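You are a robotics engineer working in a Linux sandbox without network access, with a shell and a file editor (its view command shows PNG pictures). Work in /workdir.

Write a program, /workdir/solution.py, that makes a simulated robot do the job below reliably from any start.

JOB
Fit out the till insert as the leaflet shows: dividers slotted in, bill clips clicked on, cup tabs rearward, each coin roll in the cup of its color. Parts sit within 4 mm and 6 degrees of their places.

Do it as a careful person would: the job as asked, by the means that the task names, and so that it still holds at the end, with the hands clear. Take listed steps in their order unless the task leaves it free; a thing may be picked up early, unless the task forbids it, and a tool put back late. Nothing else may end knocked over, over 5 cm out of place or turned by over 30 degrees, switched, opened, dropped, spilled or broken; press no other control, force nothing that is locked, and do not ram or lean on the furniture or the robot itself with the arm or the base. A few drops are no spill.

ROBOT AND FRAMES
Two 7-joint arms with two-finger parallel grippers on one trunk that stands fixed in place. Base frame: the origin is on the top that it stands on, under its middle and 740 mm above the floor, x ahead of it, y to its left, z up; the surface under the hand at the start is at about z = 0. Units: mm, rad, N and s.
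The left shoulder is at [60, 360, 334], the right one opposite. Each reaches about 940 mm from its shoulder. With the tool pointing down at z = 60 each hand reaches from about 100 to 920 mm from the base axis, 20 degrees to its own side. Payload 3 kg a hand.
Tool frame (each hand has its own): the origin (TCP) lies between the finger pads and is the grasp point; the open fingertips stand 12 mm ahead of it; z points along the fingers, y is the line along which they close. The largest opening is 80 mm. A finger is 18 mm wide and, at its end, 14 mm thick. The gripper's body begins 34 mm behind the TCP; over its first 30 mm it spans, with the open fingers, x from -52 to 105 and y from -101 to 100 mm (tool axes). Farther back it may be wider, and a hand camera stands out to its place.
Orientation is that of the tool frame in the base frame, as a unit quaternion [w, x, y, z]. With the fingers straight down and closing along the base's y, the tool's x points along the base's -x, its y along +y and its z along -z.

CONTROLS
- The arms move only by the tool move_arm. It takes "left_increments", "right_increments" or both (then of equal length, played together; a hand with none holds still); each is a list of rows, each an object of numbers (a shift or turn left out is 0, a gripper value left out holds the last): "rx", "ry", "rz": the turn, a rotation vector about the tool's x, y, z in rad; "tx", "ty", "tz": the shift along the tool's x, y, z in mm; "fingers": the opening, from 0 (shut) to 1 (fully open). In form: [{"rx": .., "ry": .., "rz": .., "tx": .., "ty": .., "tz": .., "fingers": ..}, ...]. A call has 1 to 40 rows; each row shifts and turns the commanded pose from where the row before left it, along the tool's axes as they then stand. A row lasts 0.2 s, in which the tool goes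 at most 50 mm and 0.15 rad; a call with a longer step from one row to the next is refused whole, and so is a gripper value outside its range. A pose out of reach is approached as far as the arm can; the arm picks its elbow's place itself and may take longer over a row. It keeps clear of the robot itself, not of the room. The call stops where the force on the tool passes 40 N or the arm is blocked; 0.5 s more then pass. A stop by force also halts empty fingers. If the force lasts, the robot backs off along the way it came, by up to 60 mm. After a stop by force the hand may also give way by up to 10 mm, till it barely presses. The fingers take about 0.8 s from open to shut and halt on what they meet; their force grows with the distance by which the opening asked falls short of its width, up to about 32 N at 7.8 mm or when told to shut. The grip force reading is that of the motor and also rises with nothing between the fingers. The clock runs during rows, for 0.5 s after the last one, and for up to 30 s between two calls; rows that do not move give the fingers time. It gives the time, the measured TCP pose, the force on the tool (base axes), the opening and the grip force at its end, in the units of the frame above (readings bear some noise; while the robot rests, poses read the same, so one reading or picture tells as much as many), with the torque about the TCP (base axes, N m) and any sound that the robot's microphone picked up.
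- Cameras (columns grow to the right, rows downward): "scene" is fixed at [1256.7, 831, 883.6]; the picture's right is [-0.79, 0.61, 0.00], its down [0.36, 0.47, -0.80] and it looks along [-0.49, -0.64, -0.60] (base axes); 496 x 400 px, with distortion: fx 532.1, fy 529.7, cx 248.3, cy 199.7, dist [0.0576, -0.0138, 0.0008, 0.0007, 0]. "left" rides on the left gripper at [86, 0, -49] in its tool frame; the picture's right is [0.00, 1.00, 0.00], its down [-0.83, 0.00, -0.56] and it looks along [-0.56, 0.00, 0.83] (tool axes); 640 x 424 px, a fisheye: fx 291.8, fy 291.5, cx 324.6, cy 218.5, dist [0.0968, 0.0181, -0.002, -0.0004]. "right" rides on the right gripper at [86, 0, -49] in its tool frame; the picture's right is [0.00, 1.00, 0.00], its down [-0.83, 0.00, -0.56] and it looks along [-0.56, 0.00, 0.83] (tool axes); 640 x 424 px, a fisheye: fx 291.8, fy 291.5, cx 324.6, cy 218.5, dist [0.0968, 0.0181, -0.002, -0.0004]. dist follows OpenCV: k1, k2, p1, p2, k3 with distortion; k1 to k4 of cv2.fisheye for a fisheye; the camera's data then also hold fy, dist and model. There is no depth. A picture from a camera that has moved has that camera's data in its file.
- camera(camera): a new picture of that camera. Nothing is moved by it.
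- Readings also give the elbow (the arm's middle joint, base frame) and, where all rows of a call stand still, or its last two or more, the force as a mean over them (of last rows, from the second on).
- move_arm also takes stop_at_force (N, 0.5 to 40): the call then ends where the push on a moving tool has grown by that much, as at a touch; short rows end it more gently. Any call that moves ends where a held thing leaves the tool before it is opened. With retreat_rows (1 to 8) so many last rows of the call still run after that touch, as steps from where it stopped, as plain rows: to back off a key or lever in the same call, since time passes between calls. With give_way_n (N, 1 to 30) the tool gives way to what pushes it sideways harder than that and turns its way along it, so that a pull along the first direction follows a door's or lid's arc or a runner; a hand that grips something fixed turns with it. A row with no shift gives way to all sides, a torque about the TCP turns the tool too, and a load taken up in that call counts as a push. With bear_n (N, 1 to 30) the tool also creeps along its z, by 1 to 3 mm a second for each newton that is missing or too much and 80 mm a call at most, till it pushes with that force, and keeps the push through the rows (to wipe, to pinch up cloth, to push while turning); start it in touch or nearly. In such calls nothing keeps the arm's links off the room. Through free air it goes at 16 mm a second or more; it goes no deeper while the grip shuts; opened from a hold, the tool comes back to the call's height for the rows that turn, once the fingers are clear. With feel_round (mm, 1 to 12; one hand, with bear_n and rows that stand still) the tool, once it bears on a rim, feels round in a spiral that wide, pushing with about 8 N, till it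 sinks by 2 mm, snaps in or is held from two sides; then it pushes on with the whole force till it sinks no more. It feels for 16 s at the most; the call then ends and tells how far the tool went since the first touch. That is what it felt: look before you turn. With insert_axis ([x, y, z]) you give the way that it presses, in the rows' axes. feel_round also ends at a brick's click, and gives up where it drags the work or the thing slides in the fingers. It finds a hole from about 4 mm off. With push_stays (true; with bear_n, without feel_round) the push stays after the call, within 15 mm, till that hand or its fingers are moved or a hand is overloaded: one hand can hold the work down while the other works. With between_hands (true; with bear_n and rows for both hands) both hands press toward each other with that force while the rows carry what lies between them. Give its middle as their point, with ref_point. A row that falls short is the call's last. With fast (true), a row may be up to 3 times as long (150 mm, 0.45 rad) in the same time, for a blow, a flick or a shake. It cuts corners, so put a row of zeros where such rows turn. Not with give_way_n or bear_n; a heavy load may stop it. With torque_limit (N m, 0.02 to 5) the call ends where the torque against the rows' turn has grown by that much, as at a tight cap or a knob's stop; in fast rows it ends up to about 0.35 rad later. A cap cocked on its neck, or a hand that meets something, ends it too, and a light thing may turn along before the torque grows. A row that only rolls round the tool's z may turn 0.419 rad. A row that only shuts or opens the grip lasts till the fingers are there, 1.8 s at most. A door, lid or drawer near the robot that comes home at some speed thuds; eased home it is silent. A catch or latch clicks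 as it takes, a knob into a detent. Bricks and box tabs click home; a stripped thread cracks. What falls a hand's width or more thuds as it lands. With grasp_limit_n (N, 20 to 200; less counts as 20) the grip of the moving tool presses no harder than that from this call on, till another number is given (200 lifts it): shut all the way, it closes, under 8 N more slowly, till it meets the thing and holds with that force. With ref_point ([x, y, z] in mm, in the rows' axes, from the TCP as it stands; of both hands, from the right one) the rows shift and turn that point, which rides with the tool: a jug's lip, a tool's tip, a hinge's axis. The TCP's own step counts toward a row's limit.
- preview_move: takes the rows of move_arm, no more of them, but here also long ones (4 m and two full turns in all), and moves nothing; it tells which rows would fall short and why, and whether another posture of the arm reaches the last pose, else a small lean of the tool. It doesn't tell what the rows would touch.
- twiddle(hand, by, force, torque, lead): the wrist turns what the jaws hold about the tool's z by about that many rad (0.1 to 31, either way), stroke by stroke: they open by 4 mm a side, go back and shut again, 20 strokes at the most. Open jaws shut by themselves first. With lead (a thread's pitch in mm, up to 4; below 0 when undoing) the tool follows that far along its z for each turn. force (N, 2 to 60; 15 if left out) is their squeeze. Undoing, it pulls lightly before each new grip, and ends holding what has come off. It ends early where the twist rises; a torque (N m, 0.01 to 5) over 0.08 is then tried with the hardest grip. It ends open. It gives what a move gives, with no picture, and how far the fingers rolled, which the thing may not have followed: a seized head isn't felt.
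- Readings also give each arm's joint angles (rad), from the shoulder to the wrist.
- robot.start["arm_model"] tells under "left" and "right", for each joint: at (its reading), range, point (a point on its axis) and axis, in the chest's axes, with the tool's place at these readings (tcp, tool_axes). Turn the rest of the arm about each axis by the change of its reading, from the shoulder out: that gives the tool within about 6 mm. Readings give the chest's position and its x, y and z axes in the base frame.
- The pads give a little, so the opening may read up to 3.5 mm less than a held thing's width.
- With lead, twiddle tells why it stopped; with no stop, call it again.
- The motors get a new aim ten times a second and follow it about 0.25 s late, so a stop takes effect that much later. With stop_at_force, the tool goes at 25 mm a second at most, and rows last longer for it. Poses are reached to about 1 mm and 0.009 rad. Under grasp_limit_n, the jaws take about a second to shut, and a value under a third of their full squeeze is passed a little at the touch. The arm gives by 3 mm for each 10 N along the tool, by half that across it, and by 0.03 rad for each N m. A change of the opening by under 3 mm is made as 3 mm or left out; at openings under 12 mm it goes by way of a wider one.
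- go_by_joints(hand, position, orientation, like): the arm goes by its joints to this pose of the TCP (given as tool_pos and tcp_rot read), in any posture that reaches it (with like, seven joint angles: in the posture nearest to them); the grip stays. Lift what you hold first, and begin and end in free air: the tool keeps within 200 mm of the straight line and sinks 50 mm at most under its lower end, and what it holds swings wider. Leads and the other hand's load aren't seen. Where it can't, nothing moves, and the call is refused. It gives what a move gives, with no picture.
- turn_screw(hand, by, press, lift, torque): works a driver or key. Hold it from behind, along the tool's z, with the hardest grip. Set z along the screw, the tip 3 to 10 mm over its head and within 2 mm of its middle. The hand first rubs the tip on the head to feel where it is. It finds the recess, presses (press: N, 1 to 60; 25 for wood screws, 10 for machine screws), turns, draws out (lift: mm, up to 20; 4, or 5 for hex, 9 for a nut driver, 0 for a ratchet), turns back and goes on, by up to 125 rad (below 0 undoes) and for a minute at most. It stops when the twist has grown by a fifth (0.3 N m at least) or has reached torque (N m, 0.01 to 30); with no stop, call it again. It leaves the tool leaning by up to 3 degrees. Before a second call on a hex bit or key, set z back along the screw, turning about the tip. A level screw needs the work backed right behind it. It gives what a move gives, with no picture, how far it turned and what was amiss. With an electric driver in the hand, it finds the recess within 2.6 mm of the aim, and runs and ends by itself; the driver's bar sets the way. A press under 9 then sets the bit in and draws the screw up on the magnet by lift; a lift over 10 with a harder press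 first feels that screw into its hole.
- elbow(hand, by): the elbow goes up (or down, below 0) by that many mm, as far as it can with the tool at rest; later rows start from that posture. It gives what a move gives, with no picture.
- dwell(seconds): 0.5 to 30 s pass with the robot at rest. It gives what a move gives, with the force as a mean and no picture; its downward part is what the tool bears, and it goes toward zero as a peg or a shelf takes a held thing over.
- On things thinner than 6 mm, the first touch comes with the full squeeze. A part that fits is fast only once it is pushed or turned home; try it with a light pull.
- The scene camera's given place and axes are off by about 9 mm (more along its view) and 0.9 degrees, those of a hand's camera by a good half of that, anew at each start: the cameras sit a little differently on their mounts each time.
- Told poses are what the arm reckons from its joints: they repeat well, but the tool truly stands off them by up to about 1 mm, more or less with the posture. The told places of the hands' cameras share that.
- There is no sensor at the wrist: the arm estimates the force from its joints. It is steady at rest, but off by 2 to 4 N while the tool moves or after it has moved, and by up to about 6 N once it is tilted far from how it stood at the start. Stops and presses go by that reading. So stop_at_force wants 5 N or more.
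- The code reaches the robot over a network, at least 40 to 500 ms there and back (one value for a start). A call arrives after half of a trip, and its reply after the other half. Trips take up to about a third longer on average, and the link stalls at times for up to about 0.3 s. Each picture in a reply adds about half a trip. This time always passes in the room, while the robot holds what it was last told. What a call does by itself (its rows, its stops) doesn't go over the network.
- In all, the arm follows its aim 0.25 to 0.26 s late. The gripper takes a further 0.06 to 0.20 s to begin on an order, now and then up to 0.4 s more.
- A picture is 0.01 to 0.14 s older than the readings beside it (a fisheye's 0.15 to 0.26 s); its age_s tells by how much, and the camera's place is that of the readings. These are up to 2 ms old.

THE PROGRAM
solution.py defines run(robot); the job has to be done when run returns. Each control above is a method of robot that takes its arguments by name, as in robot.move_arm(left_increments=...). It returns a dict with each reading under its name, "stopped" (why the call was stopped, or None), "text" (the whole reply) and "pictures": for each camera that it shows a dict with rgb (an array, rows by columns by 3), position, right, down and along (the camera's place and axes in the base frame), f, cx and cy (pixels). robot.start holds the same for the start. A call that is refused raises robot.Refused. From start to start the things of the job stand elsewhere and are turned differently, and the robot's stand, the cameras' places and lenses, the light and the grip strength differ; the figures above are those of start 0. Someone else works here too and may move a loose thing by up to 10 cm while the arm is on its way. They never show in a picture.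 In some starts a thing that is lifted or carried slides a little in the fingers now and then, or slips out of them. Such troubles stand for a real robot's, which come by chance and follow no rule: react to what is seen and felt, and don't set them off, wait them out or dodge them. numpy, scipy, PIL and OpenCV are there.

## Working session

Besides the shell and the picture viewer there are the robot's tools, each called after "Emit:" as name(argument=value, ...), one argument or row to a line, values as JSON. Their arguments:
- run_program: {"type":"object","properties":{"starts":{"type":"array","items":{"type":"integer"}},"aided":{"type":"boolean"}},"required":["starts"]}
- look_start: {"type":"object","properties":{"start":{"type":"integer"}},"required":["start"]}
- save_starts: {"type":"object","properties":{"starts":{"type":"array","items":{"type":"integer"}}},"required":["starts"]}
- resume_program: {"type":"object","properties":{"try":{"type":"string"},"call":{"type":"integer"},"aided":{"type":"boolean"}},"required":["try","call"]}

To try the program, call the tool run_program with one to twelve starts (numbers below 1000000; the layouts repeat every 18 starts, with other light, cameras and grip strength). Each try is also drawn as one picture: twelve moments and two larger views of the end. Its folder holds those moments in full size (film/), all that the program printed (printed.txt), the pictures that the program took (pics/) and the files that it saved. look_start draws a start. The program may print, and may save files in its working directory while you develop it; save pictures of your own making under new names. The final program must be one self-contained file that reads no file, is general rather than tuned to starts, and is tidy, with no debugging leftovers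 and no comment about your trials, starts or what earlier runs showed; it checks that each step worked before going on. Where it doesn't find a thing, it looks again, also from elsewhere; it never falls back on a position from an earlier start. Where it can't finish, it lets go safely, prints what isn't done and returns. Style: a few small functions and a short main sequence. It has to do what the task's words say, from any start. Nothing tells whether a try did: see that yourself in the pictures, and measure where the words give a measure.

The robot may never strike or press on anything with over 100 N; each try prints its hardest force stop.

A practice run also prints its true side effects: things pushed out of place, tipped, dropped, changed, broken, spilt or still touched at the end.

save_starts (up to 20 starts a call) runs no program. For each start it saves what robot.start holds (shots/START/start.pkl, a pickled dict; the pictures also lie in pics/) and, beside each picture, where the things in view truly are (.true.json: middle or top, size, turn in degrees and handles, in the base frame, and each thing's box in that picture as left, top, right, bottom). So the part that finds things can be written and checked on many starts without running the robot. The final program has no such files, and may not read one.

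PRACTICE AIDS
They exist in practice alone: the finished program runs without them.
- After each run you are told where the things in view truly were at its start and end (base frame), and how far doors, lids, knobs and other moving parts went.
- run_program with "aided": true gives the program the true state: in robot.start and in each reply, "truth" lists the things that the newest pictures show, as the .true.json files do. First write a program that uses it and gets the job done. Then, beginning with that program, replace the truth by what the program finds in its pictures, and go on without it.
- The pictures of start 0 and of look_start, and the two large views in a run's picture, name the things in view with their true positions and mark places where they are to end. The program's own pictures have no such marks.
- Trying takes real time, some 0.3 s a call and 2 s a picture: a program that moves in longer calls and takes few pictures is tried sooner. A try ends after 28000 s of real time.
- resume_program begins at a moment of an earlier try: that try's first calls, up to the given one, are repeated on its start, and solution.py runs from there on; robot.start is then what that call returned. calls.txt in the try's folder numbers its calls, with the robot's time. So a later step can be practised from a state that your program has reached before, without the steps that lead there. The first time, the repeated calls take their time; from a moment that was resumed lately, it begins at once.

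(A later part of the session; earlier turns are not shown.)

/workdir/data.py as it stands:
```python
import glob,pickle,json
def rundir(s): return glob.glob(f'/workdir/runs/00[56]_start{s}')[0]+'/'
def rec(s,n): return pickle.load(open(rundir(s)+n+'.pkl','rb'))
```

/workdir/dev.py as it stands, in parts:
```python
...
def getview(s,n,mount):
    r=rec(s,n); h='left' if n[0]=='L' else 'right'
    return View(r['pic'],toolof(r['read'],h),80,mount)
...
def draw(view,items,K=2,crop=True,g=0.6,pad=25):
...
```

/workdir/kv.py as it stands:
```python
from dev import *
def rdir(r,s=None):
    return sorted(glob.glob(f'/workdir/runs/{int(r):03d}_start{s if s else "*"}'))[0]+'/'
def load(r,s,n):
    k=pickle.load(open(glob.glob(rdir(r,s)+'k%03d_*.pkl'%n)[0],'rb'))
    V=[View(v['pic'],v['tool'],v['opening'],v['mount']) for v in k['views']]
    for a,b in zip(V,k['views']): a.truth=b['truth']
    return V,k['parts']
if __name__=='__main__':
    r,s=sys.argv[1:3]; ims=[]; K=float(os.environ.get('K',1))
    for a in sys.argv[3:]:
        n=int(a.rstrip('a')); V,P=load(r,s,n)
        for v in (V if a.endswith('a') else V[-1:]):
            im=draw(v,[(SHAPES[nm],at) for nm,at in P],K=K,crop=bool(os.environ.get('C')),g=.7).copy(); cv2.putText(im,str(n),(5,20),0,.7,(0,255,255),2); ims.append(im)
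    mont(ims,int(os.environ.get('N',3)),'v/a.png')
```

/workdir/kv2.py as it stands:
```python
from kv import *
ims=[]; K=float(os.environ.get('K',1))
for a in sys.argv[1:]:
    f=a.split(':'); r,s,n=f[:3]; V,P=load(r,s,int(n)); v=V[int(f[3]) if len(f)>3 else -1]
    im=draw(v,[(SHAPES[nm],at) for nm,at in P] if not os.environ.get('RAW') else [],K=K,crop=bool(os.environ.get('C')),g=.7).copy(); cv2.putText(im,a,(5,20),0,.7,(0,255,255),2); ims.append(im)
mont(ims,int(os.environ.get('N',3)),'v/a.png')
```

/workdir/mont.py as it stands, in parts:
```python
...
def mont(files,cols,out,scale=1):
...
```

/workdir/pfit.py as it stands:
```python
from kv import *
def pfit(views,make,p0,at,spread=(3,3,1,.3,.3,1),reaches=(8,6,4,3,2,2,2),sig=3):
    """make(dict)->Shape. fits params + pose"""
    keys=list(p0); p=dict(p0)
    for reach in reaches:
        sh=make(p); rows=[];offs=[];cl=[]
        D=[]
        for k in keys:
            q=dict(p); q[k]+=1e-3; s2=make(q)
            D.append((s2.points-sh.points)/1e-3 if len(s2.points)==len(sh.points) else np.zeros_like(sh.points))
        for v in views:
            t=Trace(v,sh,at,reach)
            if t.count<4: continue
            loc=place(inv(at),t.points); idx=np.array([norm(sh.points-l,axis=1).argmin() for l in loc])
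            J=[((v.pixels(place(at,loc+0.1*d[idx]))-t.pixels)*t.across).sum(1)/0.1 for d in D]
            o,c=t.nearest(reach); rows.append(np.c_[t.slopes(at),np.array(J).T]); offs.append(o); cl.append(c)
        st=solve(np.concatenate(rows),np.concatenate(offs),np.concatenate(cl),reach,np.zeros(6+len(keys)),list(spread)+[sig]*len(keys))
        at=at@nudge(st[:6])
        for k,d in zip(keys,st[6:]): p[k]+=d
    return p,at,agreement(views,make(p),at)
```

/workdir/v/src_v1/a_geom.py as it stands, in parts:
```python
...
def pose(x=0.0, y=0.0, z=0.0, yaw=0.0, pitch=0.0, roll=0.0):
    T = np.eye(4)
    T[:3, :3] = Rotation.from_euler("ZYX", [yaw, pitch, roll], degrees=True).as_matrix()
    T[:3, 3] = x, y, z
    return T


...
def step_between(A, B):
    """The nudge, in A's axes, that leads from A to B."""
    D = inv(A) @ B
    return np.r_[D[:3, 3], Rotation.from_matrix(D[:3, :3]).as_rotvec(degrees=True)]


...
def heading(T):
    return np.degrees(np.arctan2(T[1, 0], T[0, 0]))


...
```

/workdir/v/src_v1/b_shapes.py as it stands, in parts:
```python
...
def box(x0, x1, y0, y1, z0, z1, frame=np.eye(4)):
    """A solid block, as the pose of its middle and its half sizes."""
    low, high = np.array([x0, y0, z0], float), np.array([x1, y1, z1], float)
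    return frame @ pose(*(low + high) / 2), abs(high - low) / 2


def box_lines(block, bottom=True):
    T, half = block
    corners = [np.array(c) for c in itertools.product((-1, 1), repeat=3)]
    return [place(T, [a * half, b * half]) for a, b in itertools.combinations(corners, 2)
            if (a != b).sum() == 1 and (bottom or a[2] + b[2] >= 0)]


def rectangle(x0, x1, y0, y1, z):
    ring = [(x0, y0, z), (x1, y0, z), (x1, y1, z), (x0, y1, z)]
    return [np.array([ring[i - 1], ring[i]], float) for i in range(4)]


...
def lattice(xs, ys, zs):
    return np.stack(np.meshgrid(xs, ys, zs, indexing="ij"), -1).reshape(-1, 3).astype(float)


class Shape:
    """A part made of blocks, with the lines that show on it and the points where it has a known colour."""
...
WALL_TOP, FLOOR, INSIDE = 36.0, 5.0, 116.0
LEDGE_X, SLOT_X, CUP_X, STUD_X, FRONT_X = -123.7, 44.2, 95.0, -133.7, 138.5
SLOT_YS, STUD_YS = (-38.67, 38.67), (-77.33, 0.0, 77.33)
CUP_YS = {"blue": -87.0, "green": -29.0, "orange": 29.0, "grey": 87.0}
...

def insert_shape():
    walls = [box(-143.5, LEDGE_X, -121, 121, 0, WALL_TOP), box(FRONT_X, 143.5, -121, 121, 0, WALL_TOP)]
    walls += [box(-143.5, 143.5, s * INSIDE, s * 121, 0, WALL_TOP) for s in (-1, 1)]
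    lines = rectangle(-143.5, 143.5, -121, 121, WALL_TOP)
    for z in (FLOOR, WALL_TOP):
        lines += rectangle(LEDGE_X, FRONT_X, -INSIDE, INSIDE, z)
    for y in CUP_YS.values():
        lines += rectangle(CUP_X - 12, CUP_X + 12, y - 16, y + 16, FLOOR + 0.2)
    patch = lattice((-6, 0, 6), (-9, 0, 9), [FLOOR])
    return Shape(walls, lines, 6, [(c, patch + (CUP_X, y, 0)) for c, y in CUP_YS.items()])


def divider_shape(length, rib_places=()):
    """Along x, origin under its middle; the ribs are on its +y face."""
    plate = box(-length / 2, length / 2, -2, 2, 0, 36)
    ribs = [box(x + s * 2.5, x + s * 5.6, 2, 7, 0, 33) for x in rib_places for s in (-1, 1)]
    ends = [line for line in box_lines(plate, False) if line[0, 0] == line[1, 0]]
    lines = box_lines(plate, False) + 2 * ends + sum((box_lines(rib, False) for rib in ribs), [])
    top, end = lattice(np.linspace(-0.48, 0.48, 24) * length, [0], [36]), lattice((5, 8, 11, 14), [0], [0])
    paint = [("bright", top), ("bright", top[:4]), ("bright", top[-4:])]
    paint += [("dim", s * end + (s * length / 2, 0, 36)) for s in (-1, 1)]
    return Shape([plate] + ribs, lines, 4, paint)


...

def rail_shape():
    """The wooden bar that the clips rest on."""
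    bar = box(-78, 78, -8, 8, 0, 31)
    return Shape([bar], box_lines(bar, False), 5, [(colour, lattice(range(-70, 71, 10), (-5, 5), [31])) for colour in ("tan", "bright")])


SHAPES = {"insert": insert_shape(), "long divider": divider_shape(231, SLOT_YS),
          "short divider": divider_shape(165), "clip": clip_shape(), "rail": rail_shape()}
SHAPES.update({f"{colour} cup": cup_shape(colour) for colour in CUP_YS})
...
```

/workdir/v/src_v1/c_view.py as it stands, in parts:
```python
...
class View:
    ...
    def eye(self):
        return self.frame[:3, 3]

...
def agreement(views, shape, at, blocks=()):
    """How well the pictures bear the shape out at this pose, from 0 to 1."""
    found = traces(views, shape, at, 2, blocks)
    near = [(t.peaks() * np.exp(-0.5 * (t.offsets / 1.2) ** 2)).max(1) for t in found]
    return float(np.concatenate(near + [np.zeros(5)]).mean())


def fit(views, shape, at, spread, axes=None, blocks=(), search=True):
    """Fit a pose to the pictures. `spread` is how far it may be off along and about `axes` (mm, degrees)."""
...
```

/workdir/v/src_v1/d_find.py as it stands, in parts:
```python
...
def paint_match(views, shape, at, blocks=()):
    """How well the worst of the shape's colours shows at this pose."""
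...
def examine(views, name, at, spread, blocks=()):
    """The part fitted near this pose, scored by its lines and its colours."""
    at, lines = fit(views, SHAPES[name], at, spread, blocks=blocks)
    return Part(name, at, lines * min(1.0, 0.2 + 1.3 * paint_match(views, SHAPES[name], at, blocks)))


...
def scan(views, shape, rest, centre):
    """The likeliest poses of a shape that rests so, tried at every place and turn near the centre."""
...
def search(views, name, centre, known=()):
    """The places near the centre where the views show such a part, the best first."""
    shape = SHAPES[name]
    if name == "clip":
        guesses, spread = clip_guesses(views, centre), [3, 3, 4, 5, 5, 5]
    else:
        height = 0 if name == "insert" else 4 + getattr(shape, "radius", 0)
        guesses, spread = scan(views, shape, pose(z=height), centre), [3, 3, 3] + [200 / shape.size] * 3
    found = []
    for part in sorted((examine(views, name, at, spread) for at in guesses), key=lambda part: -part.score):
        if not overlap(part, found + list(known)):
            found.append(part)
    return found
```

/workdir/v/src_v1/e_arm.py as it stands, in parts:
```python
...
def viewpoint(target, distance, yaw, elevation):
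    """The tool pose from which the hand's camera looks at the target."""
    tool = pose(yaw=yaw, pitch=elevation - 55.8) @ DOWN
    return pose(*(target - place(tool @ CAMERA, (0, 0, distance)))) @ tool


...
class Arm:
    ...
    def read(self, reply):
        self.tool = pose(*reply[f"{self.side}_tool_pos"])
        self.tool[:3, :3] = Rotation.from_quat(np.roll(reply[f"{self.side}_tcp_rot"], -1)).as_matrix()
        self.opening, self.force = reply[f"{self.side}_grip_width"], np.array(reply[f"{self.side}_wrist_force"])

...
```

View /workdir/v/a.png

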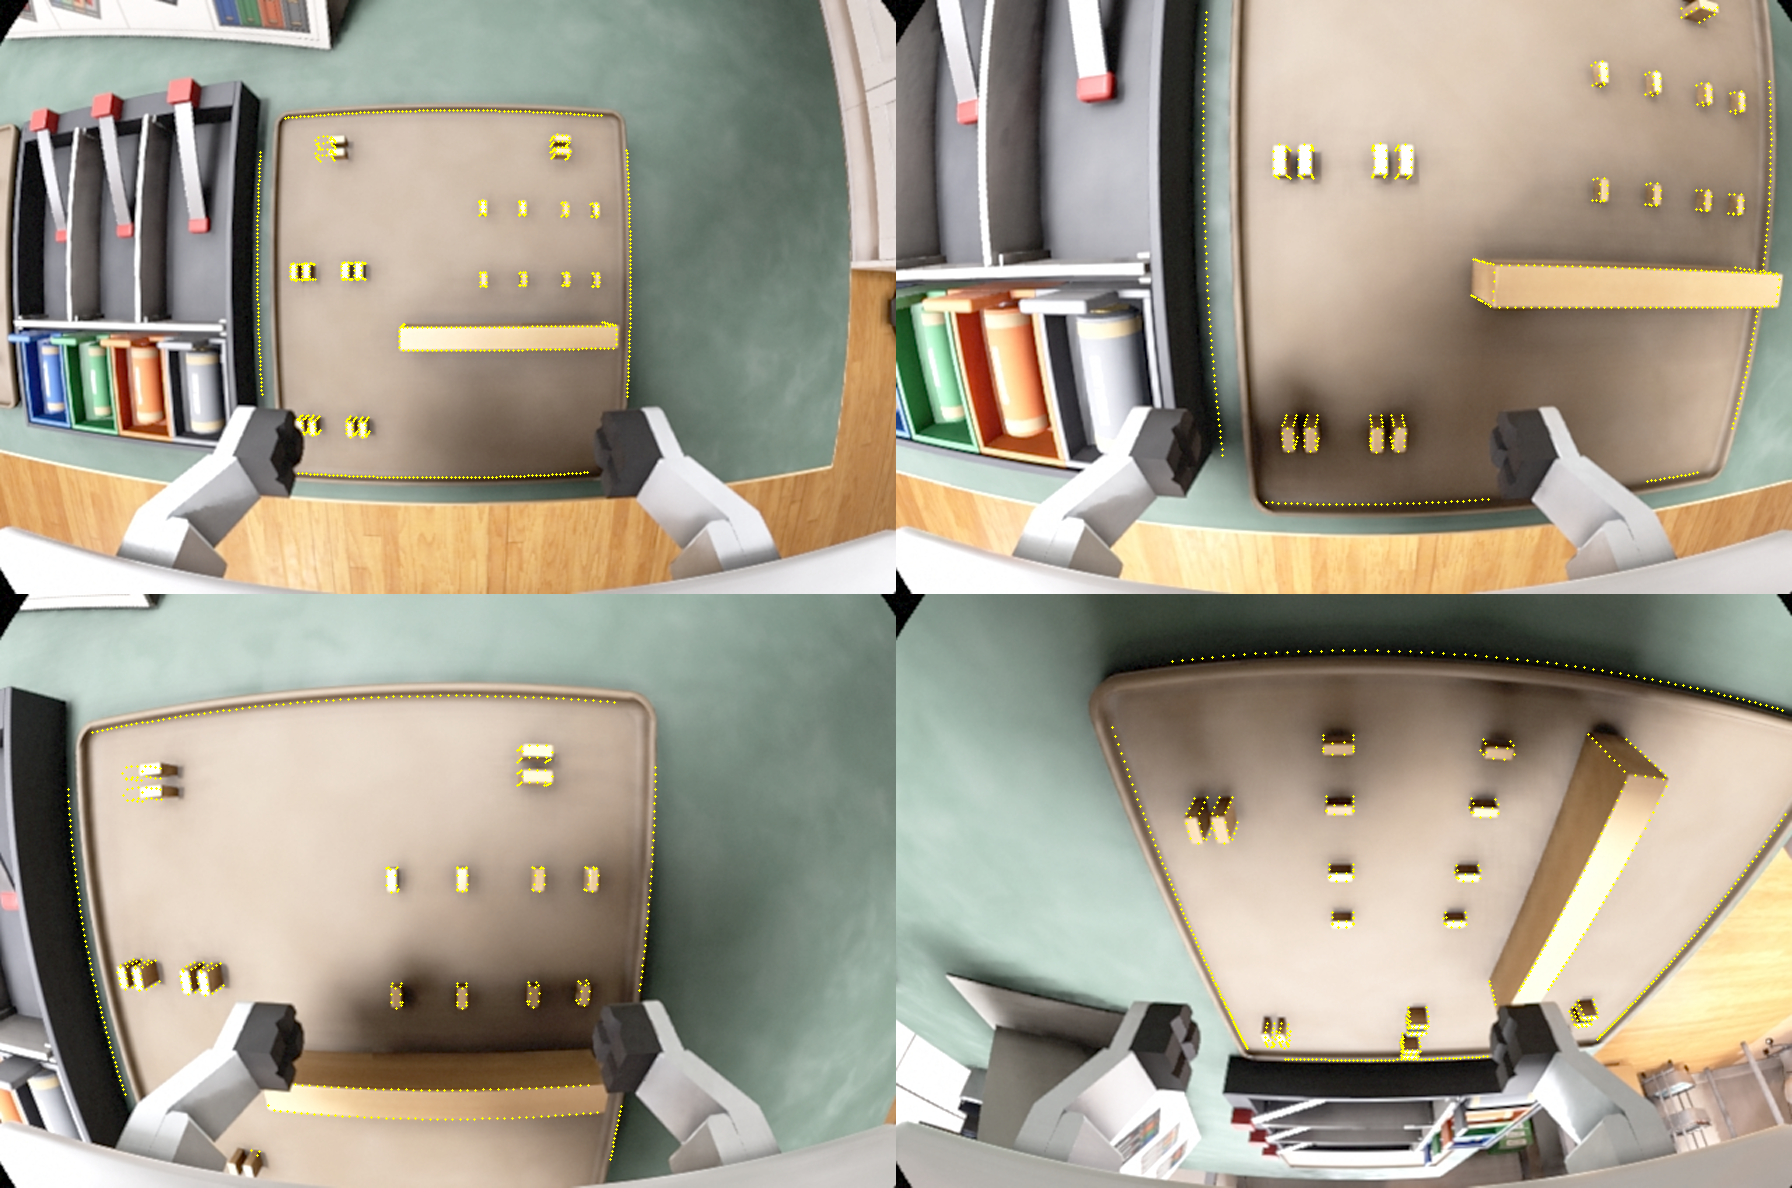

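```bash
cd /workdir; python3 - <<'E'
from pfit import *
V,_=load(14,20,1)
def make(p):
    B=[box(p['rx']-p['rw'],p['rx']+p['rw'],p['r0'],p['r1'],4,p['rz'])]
    B+=[box(p['lx']+s*p['a'],p['lx']+s*p['b'],y-p['h'],y+p['h'],4,p['z']) for s in(-1,1) for y in(-p['ly'],p['ly'])]
    B+=[box(x-p['h'],x+p['h'],y+s*p['a'],y+s*p['b'],4,p['z']) for s in(-1,1) for y in(p['s0'],p['s1']) for x in (p['x0'],p['x1'])]
    B+=[box(x-p['qh'],x+p['qh'],y-p['qw'],y+p['qw'],4,p['qz']) for x in(p['qx0'],p['qx1']) for y in(p['q0'],p['q1'],p['q2'],p['q3'])]
    L=sum((box_lines(b,False) for b in B),[])
    X,Y=p['X'],p['Y']
    L+=[np.array([[s*X,-120,p['Z']],[s*X,120,p['Z']]]) for s in(-1,1)]+[np.array([[-130,s*Y,p['Z']],[130,s*Y,p['Z']]]) for s in(-1,1)]
    return Shape(B,L,3.3,[])
p0=dict(rx=29,rw=8,r0=-34,r1=120,rz=35,lx=-114.5,a=2.5,b=7.5,h=6,z=20,ly=85,s0=-111,s1=-71,x0=-19,x1=101,qh=5,qw=2,qz=12,qx0=-66.5,qx1=-12.6,q0=25.5,q1=55.7,q2=89,q3=113,X=150,Y=140,Z=9)
at=pose(564,352.7,-0.8,0.2,-0.35,0.1)
p,at,s=pfit(V,make,p0,at,reaches=(4,3,2,2,2)); print({k:round(float(v),1) for k,v in p.items()},step_between(np.eye(4),at),s)
# insert
V=[]
for n in (6,11,16,21): V+=load(8,20,n)[0]
V,P=load(12,31,1); I=P[0][1]
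V+=load(9,31,6)[0]
import data
def make2(p):
    W=p['W']; F=p['F']
    walls=[box(-p['X'],p['L'],-p['Y'],p['Y'],0,W),box(p['FX'],p['X'],-p['Y'],p['Y'],0,W)]+[box(-p['X'],p['X'],s*p['I'],s*p['Y'],0,W) for s in(-1,1)]
    L=rectangle(-p['X'],p['X'],-p['Y'],p['Y'],W)
    for z in (F,W): L+=rectangle(p['L'],p['FX'],-p['I'],p['I'],z)
    for y in (-3,-1,1,3): L+=rectangle(p['cx']-p['px'],p['cx']+p['px'],y*p['cy']-p['py'],y*p['cy']+p['py'],F+.2)
    B=[box(p['sx']-p['sw'],p['sx']+p['sw'],y*p['sy']-p['sw'],y*p['sy']+p['sw'],W,p['sz']) for y in(-1,0,1)]
    B+=[box(p['b0'],p['FX'],y*2*p['cy']-p['bw'],y*2*p['cy']+p['bw'],F,p['bz']) for y in(-1,0,1)]
    L+=3*sum((box_lines(b,False) for b in B[:3]),[])+sum((box_lines(b,False) for b in B[3:]),[])
    for s in(-1,1):
        for t in(-1,1):
            L+=3*rectangle(p['slx']+t*p['m0'],p['slx']+t*p['m1'],s*p['I'],s*(p['I']-p['d']),p['rz'])
            L+=3*rectangle(p['L'],p['L']+p['d'],s*p['sly']+t*p['m0'],s*p['sly']+t*p['m1'],p['rz'])
    return Shape(walls+B,L,4,[])
q0=dict(W=36,F=4.5,X=143.5,Y=121,L=-123.7,FX=138.5,I=116,cx=95,px=12,py=16,cy=29,sx=-133.7,sw=2.85,sy=77.33,sz=43,b0=53,bw=1.5,bz=9,slx=44.2,sly=38.67,m0=4.1,m1=5.6,d=5,rz=36)
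M=pickle.load(open('mounts.pkl','rb')); print(type(M), list(M)[:4])
res=[]
for s in range(18,36):
    for h,names in (('left',['LC0','LC1','LC2','LC3']),('right',['RC0','RC1','RC2','RC3','RC4'])):
        try: m=M[s,h[0].upper()] if (s,h[0].upper()) in M else M[s][h]
        except Exception as e: print(M[s]); raise
E
```

```text
{'rx': 29.6, 'rw': 8.0, 'r0': -34.7, 'r1': 119.4, 'rz': 35.1, 'lx': -113.9, 'a': 2.5, 'b': 7.5, 'h': 5.9, 'z': 19.3, 'ly': 85.1, 's0': -111.9, 's1': -72.0, 'x0': -19.0, 'x1': 100.9, 'qh': 4.9, 'qw': 2.1, 'qz': 12.4, 'qx0': -65.9, 'qx1': -12.0, 'q0': 25.0, 'q1': 55.2, 'q2': 88.3, 'q3': 112.4, 'X': 148.8, 'Y': 137.8, 'Z': 10.3} [563.36 353.36  -0.67   0.03  -0.3    0.26] 0.6924383412958252
<class 'dict'> [(18, 'L'), (18, 'R'), (19, 'L'), (19, 'R')]
```

```bash
cd /workdir; cat t_det.py sumdet.py; cat data.py
```

```text
from dev import *
from multiprocessing import Pool
M=pickle.load(open('mounts.pkl','rb'))
COL={'nickel':'blue','dime':'green','quarter':'orange','dollar':'grey'}
def myname(t):
    n=t['name'].split()
    return COL[n[0]]+' '+n[1] if n[0] in COL else {'till insert':'insert','bill clip':'clip'}.get(t['name'],t['name'])
def centre_of(p):
    off={'cup':(0,0,27),'divider':(0,2.5 if p.name[0]=='l' else 0,18),'clip':(47.7,0,-15),'insert':(0,0,22)}.get(p.kind,(0,0,0))
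    return place(p.at,off)
def job(a):
    s,name=a; T=[t for t in truth(s) if myname(t)==name]
    h='L' if name=='rail' or T[0]['centre'][1]>50 else 'R'
    if name=='insert': V=[getview(s,'L0',np.eye(4))]; c=np.array([520,0])
    else: V=[getview(s,h+'T%d'%k,M[s,h][0]) for k in range(3)]; c=np.array([540,330 if h=='L' else -290])
    t0=time.time(); F=search(V,name,c); dt=time.time()-t0
    line=f'{s} {name:13s} {dt:.1f}s '
    for p in F[:len(T)+1+(name=='rail')]:
        if not T: line+=f' | {p.score:.2f} {p.at[:3,3].round()}'; continue
        t=min(T,key=lambda t:norm(centre_of(p)-t['centre'])); d=centre_of(p)-t['centre']
        dy=(heading(p.at)-t['yaw']+(0 if p.kind=='divider' else 90)+180)%360-180
        if p.kind=='roll' or name=='short divider': dy=(dy+90)%180-90
        line+=f' | {p.score:.2f} '+(f"{d.round(1)} y{dy:.0f} t{np.degrees(np.arccos(p.at[2,2])):.0f}/{t['tilt']}" if norm(d)<15 else f'FALSE{p.at[:2,3].round()}')
    return line
if __name__=='__main__':
    cv2.setNumThreads(1)
    names=sys.argv[1].split(','); S=eval(sys.argv[2]) if len(sys.argv)>2 else range(18,36)
    with Pool(2) as P:
        for l in P.imap(job,[(s,n) for n in names for s in S]): print(l,flush=True)
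import re,collections,sys
D=collections.defaultdict(list)
for l in sys.stdin:
    p=l.strip().split('|'); name=' '.join(p[0].split()[1:3])
    s1=float(p[1].split()[0]); s2=float(p[2].split()[0]) if len(p)>2 else 0
    bad='FALSE' in p[1]
    if not bad:
        m=re.search(r'\[(.*)\] y(\S+) t(\d+)/(\d+)',p[1]); d=[float(x) for x in m.group(1).split()]
        bad=max(map(abs,d))>3.3 or abs(float(m.group(2)))>2 or abs(int(m.group(3))-int(m.group(4)))>4
    D[name].append((s1,s2))
    if bad or s1-s2<.15: print(l.strip())
for k,v in D.items(): print(k,'true min %.2f'%min(a for a,b in v),'false max %.2f'%max(b for a,b in v))
import glob,pickle,json
def rundir(s): return glob.glob(f'/workdir/runs/00[56]_start{s}')[0]+'/'
def rec(s,n): return pickle.load(open(rundir(s)+n+'.pkl','rb'))
```

```bash
cd /workdir
cat > m_ins2.py <<'E'
from pfit import *
from multiprocessing import Pool
def make2(p):
    W=p['W']; F=p['F']
    walls=[box(-p['X'],p['L'],-p['Y'],p['Y'],0,W),box(p['FX'],p['X'],-p['Y'],p['Y'],0,W)]+[box(-p['X'],p['X'],s*p['I'],s*p['Y'],0,W) for s in(-1,1)]
    L=rectangle(-p['X'],p['X'],-p['Y'],p['Y'],W)
    for z in (F,W): L+=rectangle(p['L'],p['FX'],-p['I'],p['I'],z)
    for y in (-3,-1,1,3): L+=rectangle(p['cx']-p['px'],p['cx']+p['px'],y*p['cy']-p['py'],y*p['cy']+p['py'],F+.2)
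    B=[box(p['sx']-p['sw'],p['sx']+p['sw'],y*p['sy']-p['sw'],y*p['sy']+p['sw'],W,p['sz']) for y in(-1,0,1)]
    B+=[box(p['b0'],p['FX'],y*2*p['cy']-p['bw'],y*2*p['cy']+p['bw'],F,p['bz']) for y in(-1,0,1)]
    L+=3*sum((box_lines(b,False) for b in B[:3]),[])+sum((box_lines(b,False) for b in B[3:]),[])
    for s in(-1,1):
        for t in(-1,1):
            L+=3*rectangle(p['slx']+t*p['m0'],p['slx']+t*p['m1'],s*p['I'],s*(p['I']-p['d']),p['rz'])
            L+=3*rectangle(p['L'],p['L']+p['d'],s*p['sly']+t*p['m0'],s*p['sly']+t*p['m1'],p['rz'])
    return Shape(walls+B,L,4.1,[])
q0=dict(W=36,F=4.5,X=143.5,Y=121,L=-123.7,FX=138.5,I=116,cx=95,px=12,py=16,cy=29,sx=-133.7,sw=2.85,sy=77.33,sz=43,b0=53,bw=1.5,bz=9,slx=44.2,sly=38.67,m0=4.1,m1=5.6,d=5,rz=36)
M=pickle.load(open('mounts.pkl','rb'))
def job(a):
    s,h=a; V=[getview(s,h+'C%d'%k,M[s,h][0]) for k in range(4 if h=='L' else 5)]
    p,at,sc=pfit(V,make2,q0,M[s,h][1],reaches=(3,2,2,2),sig=1.5,spread=(1,1,.3,.1,.1,.3))
    return list(p.values())+[sc]
if __name__=='__main__':
    with Pool(2) as P: R=np.array(P.map(job,[(s,h) for s in range(18,36,2) for h in 'LR']))
    for k,m,s in zip(list(q0)+['score'],np.median(R,0),R.std(0)): print(k,'%.2f+-%.2f'%(m,s),end='; ')
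E
python3 m_ins2.py
```

```text
W 35.79+-0.18; F 5.50+-0.30; X 143.65+-0.16; Y 121.12+-0.23; L -123.67+-0.11; FX 138.45+-0.06; I 116.11+-0.05; cx 95.08+-0.10; px 12.20+-0.07; py 16.22+-0.06; cy 28.93+-0.07; sx -133.43+-0.25; sw 2.85+-0.09; sy 77.34+-0.17; sz 42.52+-0.29; b0 53.27+-0.25; bw 2.70+-0.99; bz 5.19+-1.36; slx 44.23+-0.10; sly 38.55+-0.06; m0 2.92+-0.19; m1 6.20+-0.18; d 6.02+-0.17; rz 36.81+-0.29; score 0.76+-0.02; 
```

```bash
cd /workdir; python3 - <<'E'
import re
p='src/b_shapes.py'; s=open(p).read()
a=s.index('def insert_shape'); b=s.index('def divider_shape')
s=s[:a]+'''def insert_shape():
    walls = [box(-143.6, LEDGE_X, -121, 121, 0, WALL_TOP), box(FRONT_X, 143.6, -121, 121, 0, WALL_TOP)]
    walls += [box(-143.6, 143.6, s * INSIDE, s * 121, 0, WALL_TOP) for s in (-1, 1)]
    studs = [box(STUD_X - 2.85, STUD_X + 2.85, y - 2.85, y + 2.85, WALL_TOP, 42.7) for y in STUD_YS]
    lines = rectangle(-143.6, 143.6, -121, 121, WALL_TOP) + 2 * sum((box_lines(stud, False) for stud in studs), [])
    for z in (FLOOR, WALL_TOP):
        lines += rectangle(LEDGE_X, FRONT_X, -INSIDE, INSIDE, z)
    for y in CUP_YS.values():
        lines += rectangle(CUP_X - 12.1, CUP_X + 12.1, y - 16.1, y + 16.1, FLOOR + 0.7)
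    for s, t in itertools.product((-1, 1), repeat=2):
        lines += rectangle(SLOT_X + t * 3, SLOT_X + t * 6, s * INSIDE, s * (INSIDE - 5.8), 36.6)
        lines += rectangle(LEDGE_X, LEDGE_X + 5.8, s * SLOT_YS[1] + t * 3, s * SLOT_YS[1] + t * 6, 36.6)
    patch = lattice((-6, 0, 6), (-9, 0, 9), [FLOOR])
    return Shape(walls + studs, lines, 6, [(c, patch + (CUP_X, y, 0)) for c, y in CUP_YS.items()])


'''+s[b:]
a=s.index('def rail_shape'); b=s.index('SHAPES = {')
s=s[:a]+'''def tray_shape():
    """The dividers' tray, with its rim, the rail for the clips and the pegs for dividers and rolls."""
    rail = box(21.5, 37.5, -35, 119.5, 4, 35)
    pegs = [box(-114 + s * 2.5, -114 + s * 7.5, y - 6, y + 6, 4, 19) for s in (-1, 1) for y in (-85, 85)]
    pegs += [box(x - 6, x + 6, y + s * 2.5, y + s * 7.5, 4, 19) for s in (-1, 1) for x in (-19, 101) for y in (-112, -72)]
    pegs += [box(x - 5, x + 5, y - 2, y + 2, 4, 12) for x in (-66, -12) for y in (25, 55, 88, 112.4)]
    rim = [box(s * 145, s * 149, -138, 138, 0, 10) for s in (-1, 1)] + [box(-149, 149, s * 134, s * 138, 0, 10) for s in (-1, 1)]
    lines = rectangle(-149, 149, -138, 138, 10) + sum((box_lines(block, False) for block in [rail, rail] + pegs), [])
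    return Shape([rail] + pegs + rim, lines, 6, [("tan", lattice((26, 33), range(-30, 120, 10), [35]))])


'''+s[b:]
s=s.replace('"rail": rail_shape()','"tray": tray_shape()').replace('44.2, 95.0, -133.7, 138.5','44.2, 95.0, -133.5, 138.5')
open(p,'w').write(s)
p='src/d_find.py'; s=open(p).read()
s=s.replace('height = 0 if name == "insert" else','height = 0 if name in ("insert", "tray") else')
open(p,'w').write(s)
p='t_det.py'; s=open(p).read()
s=s.replace("'bill clip':'clip'}","'bill clip':'clip','divider tray':'tray'}").replace("'insert':(0,0,22)}","'insert':(0,0,22),'tray':(0,0,17)}").replace("name=='rail' or","name=='tray' or")
open(p,'w').write(s)
E
python3 t_det.py tray,insert; K=1.3 N=2 python3 kv2.py 9:31:37 9:31:38 9:31:40 9:31:41
```

```text
18 tray          5.5s  | 0.46 [-0.9 -1.2 -2.2] y0 t1/0
19 tray          5.7s  | 0.60 [-0.7  1.5 -2.5] y-0 t1/0
20 tray          5.4s  | 0.34 [ 3.1  2.2 -3.4] y-180 t2/0
21 tray          5.4s  | 0.52 [-1.2  0.5 -2.5] y-0 t1/0 | 0.24 FALSE[503. 229.]
22 tray          5.0s  | 0.50 [-2.1 -1.6 -2. ] y0 t0/0
23 tray          5.5s  | 0.49 [-2.1 -1.  -4.1] y0 t2/0
24 tray          5.1s  | 0.60 [-4.2  0.4 -1.9] y0 t1/0 | 0.16 FALSE[478. 317.]
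25 tray          5.2s  | 0.55 [-0.2  0.5 -3.2] y0 t1/0
26 tray          5.6s  | 0.34 [ 3.2  0.2 -2.6] y-180 t1/0 | 0.24 FALSE[582. 322.]
27 tray          5.6s  | 0.53 [ 1.1  0.8 -2.5] y1 t1/0
28 tray          5.8s  | 0.50 [-1.4 -1.7 -1.8] y-0 t0/0 | 0.19 FALSE[550. 272.]
29 tray          5.3s  | 0.34 [-0.2  1.7 -4.9] y-179 t0/0 | 0.26 FALSE[542. 341.]
30 tray          5.1s  | 0.50 [ 0.7  1.1 -2. ] y0 t0/0 | 0.15 FALSE[547. 199.]
31 tray          5.2s  | 0.51 [ 1.7 -0.3 -2. ] y1 t1/0
32 tray          4.5s  | 0.42 [-0.2 -0.6 -1.3] y0 t0/0
33 tray          4.6s  | 0.32 [ 0.3  0.8 -3. ] y-180 t0/0 | 0.28 FALSE[551. 329.]
34 tray          5.1s  | 0.31 FALSE[562. 337.]
35 tray          4.7s  | 0.53 [ 0.3  2.2 -3.8] y-0 t1/0
18 insert        3.3s  | 0.71 [-2.4 -8.1  8.7] y-0 t0/0 | 0.09 FALSE[534. 249.]
19 insert        3.4s  | 0.64 [ 2.8  4.5 -2.7] y-1 t0/0 | 0.10 FALSE[516. 314.]
20 insert        2.9s  | 0.70 [-10.1  -1.1  -5.1] y-0 t1/0 | 0.06 FALSE[ 498. -269.]
21 insert        2.9s  | 0.68 [-7.3  1.5  1.4] y1 t0/0 | 0.07 FALSE[479. 244.]
22 insert        2.6s  | 0.30 FALSE[483.  50.] | 0.11 FALSE[527. 318.]
23 insert        2.9s  | 0.48 [-4.2  3.6  4.9] y-1 t0/0 | 0.10 FALSE[519. 313.]
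24 insert        3.1s  | 0.49 [-6.9  0.1  3.2] y-0 t0/0 | 0.08 FALSE[492. 309.]
25 insert        2.7s  | 0.61 [-1.9 -1.1  3.9] y-1 t0/0 | 0.09 FALSE[531. 246.]
26 insert        2.5s  | 0.69 [ 0.2 -4.8 -5.2] y1 t0/0 | 0.12 FALSE[550. 321.]
27 insert        2.3s  | 0.71 [ 1.5 -1.  -2.5] y-0 t0/0 | 0.10 FALSE[508. 322.]
28 insert        2.3s  | 0.40 FALSE[526. -13.] | 0.08 FALSE[529. 231.]
29 insert        2.6s  | 0.69 [-0.3 -0.2 -1.5] y1 t0/0 | 0.09 FALSE[520. 327.]
30 insert        2.5s  | 0.72 [-1.8 -5.7  5.2] y-0 t1/0 | 0.07 FALSE[504. -43.]
31 insert        2.6s  | 0.69 [-5.9 -5.1  2.5] y0 t0/0 | 0.08 FALSE[523. 262.]
32 insert        2.6s  | 0.65 [ 0.7 -2.2 -0.8] y-0 t0/0 | 0.08 FALSE[536. 324.]
33 insert        2.6s  | 0.71 [-7.1  4.4  1.1] y-0 t1/0 | 0.06 FALSE[526. 325.]
34 insert        2.6s  | 0.71 [ 2.   3.8 -6.1] y-1 t0/0 | 0.06 FALSE[544. 325.]
35 insert        2.9s  | 0.71 [ 1.5  0.8 -4.1] y-1 t0/0 | 0.08 FALSE[540. 331.]
```

View /workdir/v/a.png

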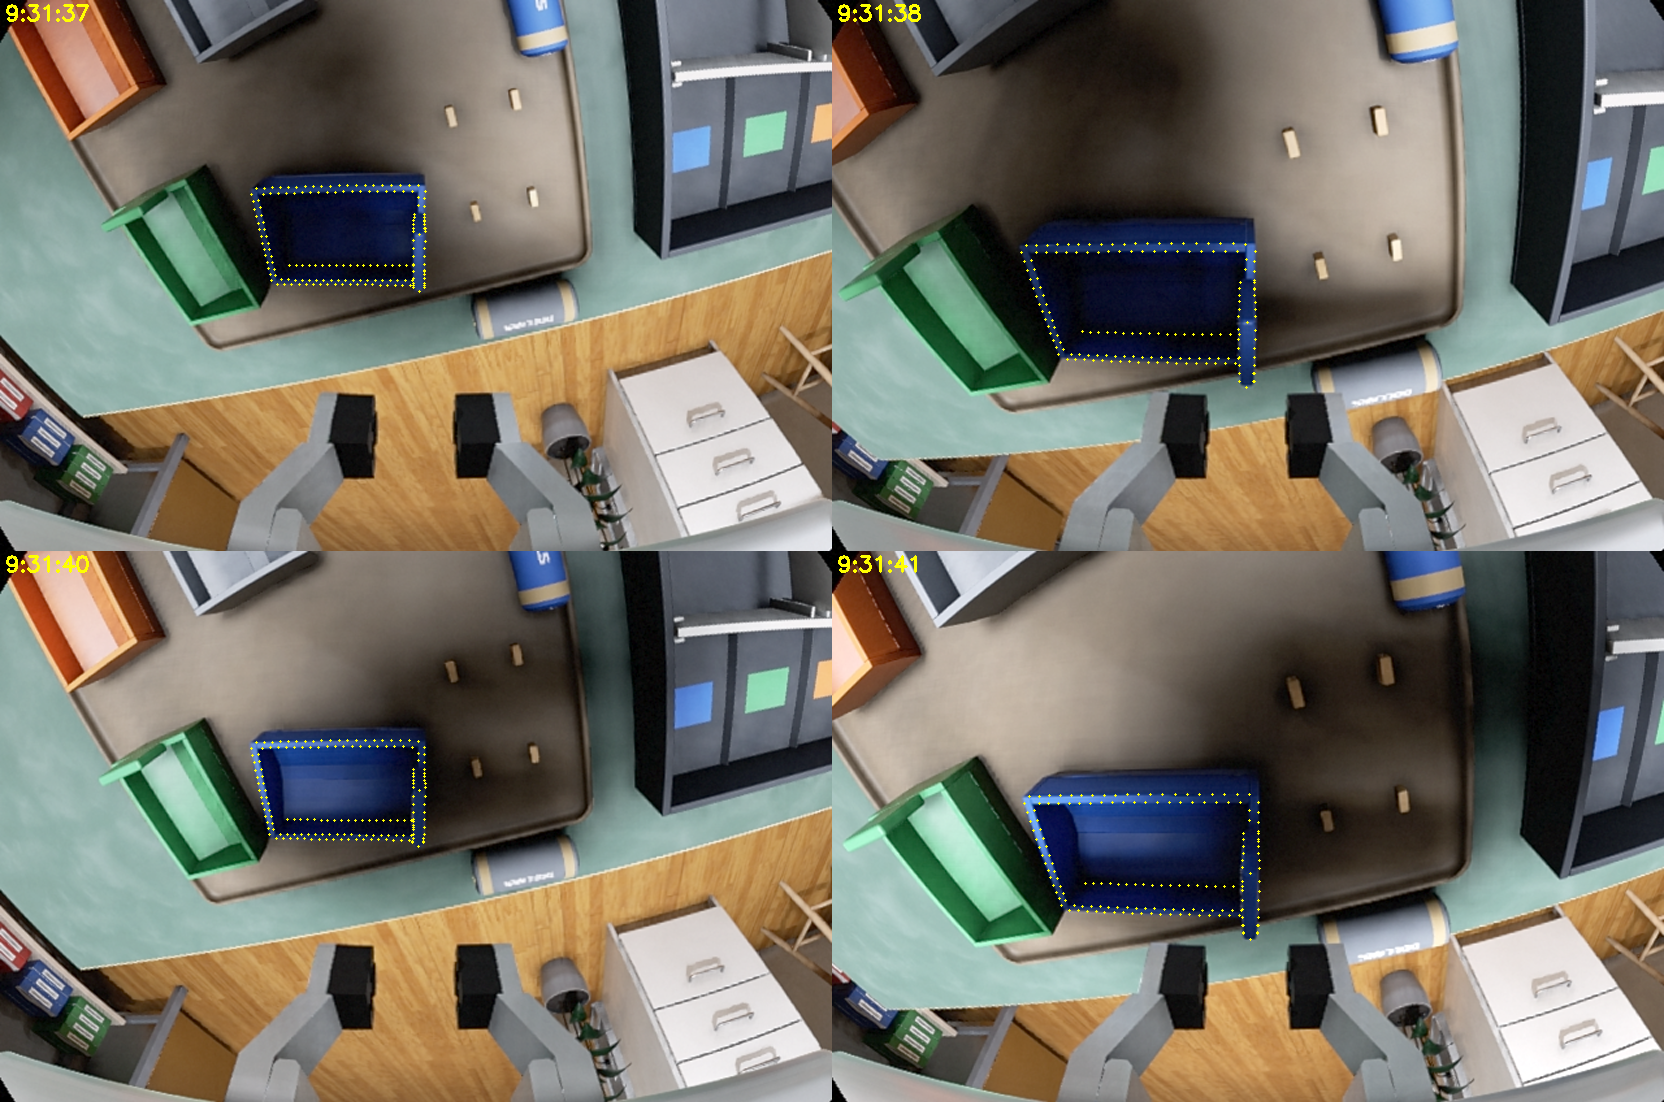

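```bash
cd /workdir
python3 - <<'E'
from kv import *
import t_det
for n in (37,38,40,41):
    V,P=load(9,31,n); sh=SHAPES[P[0][0]]
    print(n,[round(agreement([v],sh,P[0][1]),2) for v in V],[round(float(paint_match([v],sh,P[0][1])),2) for v in V])
M=t_det.M
ims=[]
for s in (22,28):
    V=[getview(s,'L0',np.eye(4))]; print(step_between(np.eye(4),M[s,'L'][0]),M[s,'L'][1][:3,3])
    G=scan(V,SHAPES['insert'],pose(),np.array([520,0]))
    for g in G[:5]:
        p=examine(V,'insert',g,[3,3,3,1.2,1.2,1.2]); print(s,g[:3,3],round(heading(g)),p.at[:3,3],round(p.score,2))
    ims.append(draw(V[0],[(SHAPES['insert'],search(V,'insert',np.array([520,0]))[0].at)],K=1.5,crop=False))
mont(ims,2,'v/a.png')
E
```

```text
37 [0.81] [0.16]
38 [0.81, 0.7] [0.16, 0.11]
40 [0.74] [0.55]
41 [0.72, 0.73] [0.54, 0.37]
[  4.4    4.57 -12.8   -0.24   0.18   0.25] [502.51  49.07   0.12]
22 [482.5  49.5   0. ] 3 [483.26  50.44   2.51] 0.31
22 [524.5 321.    0. ] 94 [527.04 319.83   1.79] 0.11
22 [ 523. -330.    0.] 95 [ 518.55 -328.35   -2.25] 0.04
22 [511.  328.5   0. ] 85 [516.31 328.19   2.2 ] 0.06
22 [473.5  34.5   0. ] 9 [475.26  37.64   0.81] 0.07
[-1.12 -3.43 -6.88 -0.44 -0.52  0.25] [525.91 -29.45   0.01]
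28 [521.5 -12.    0. ] -3 [526.29 -13.14  -3.24] 0.41
28 [505.  -16.5   0. ] 5 [504.3  -13.28   0.87] 0.07
28 [527.5 234.    0. ] 96 [528.94 230.68  -4.01] 0.08
28 [527.5 253.5   0. ] 94 [528.73 254.7    1.78] 0.07
28 [548.5 250.5   0. ] 97 [553.14 253.5    2.61] 0.07
```

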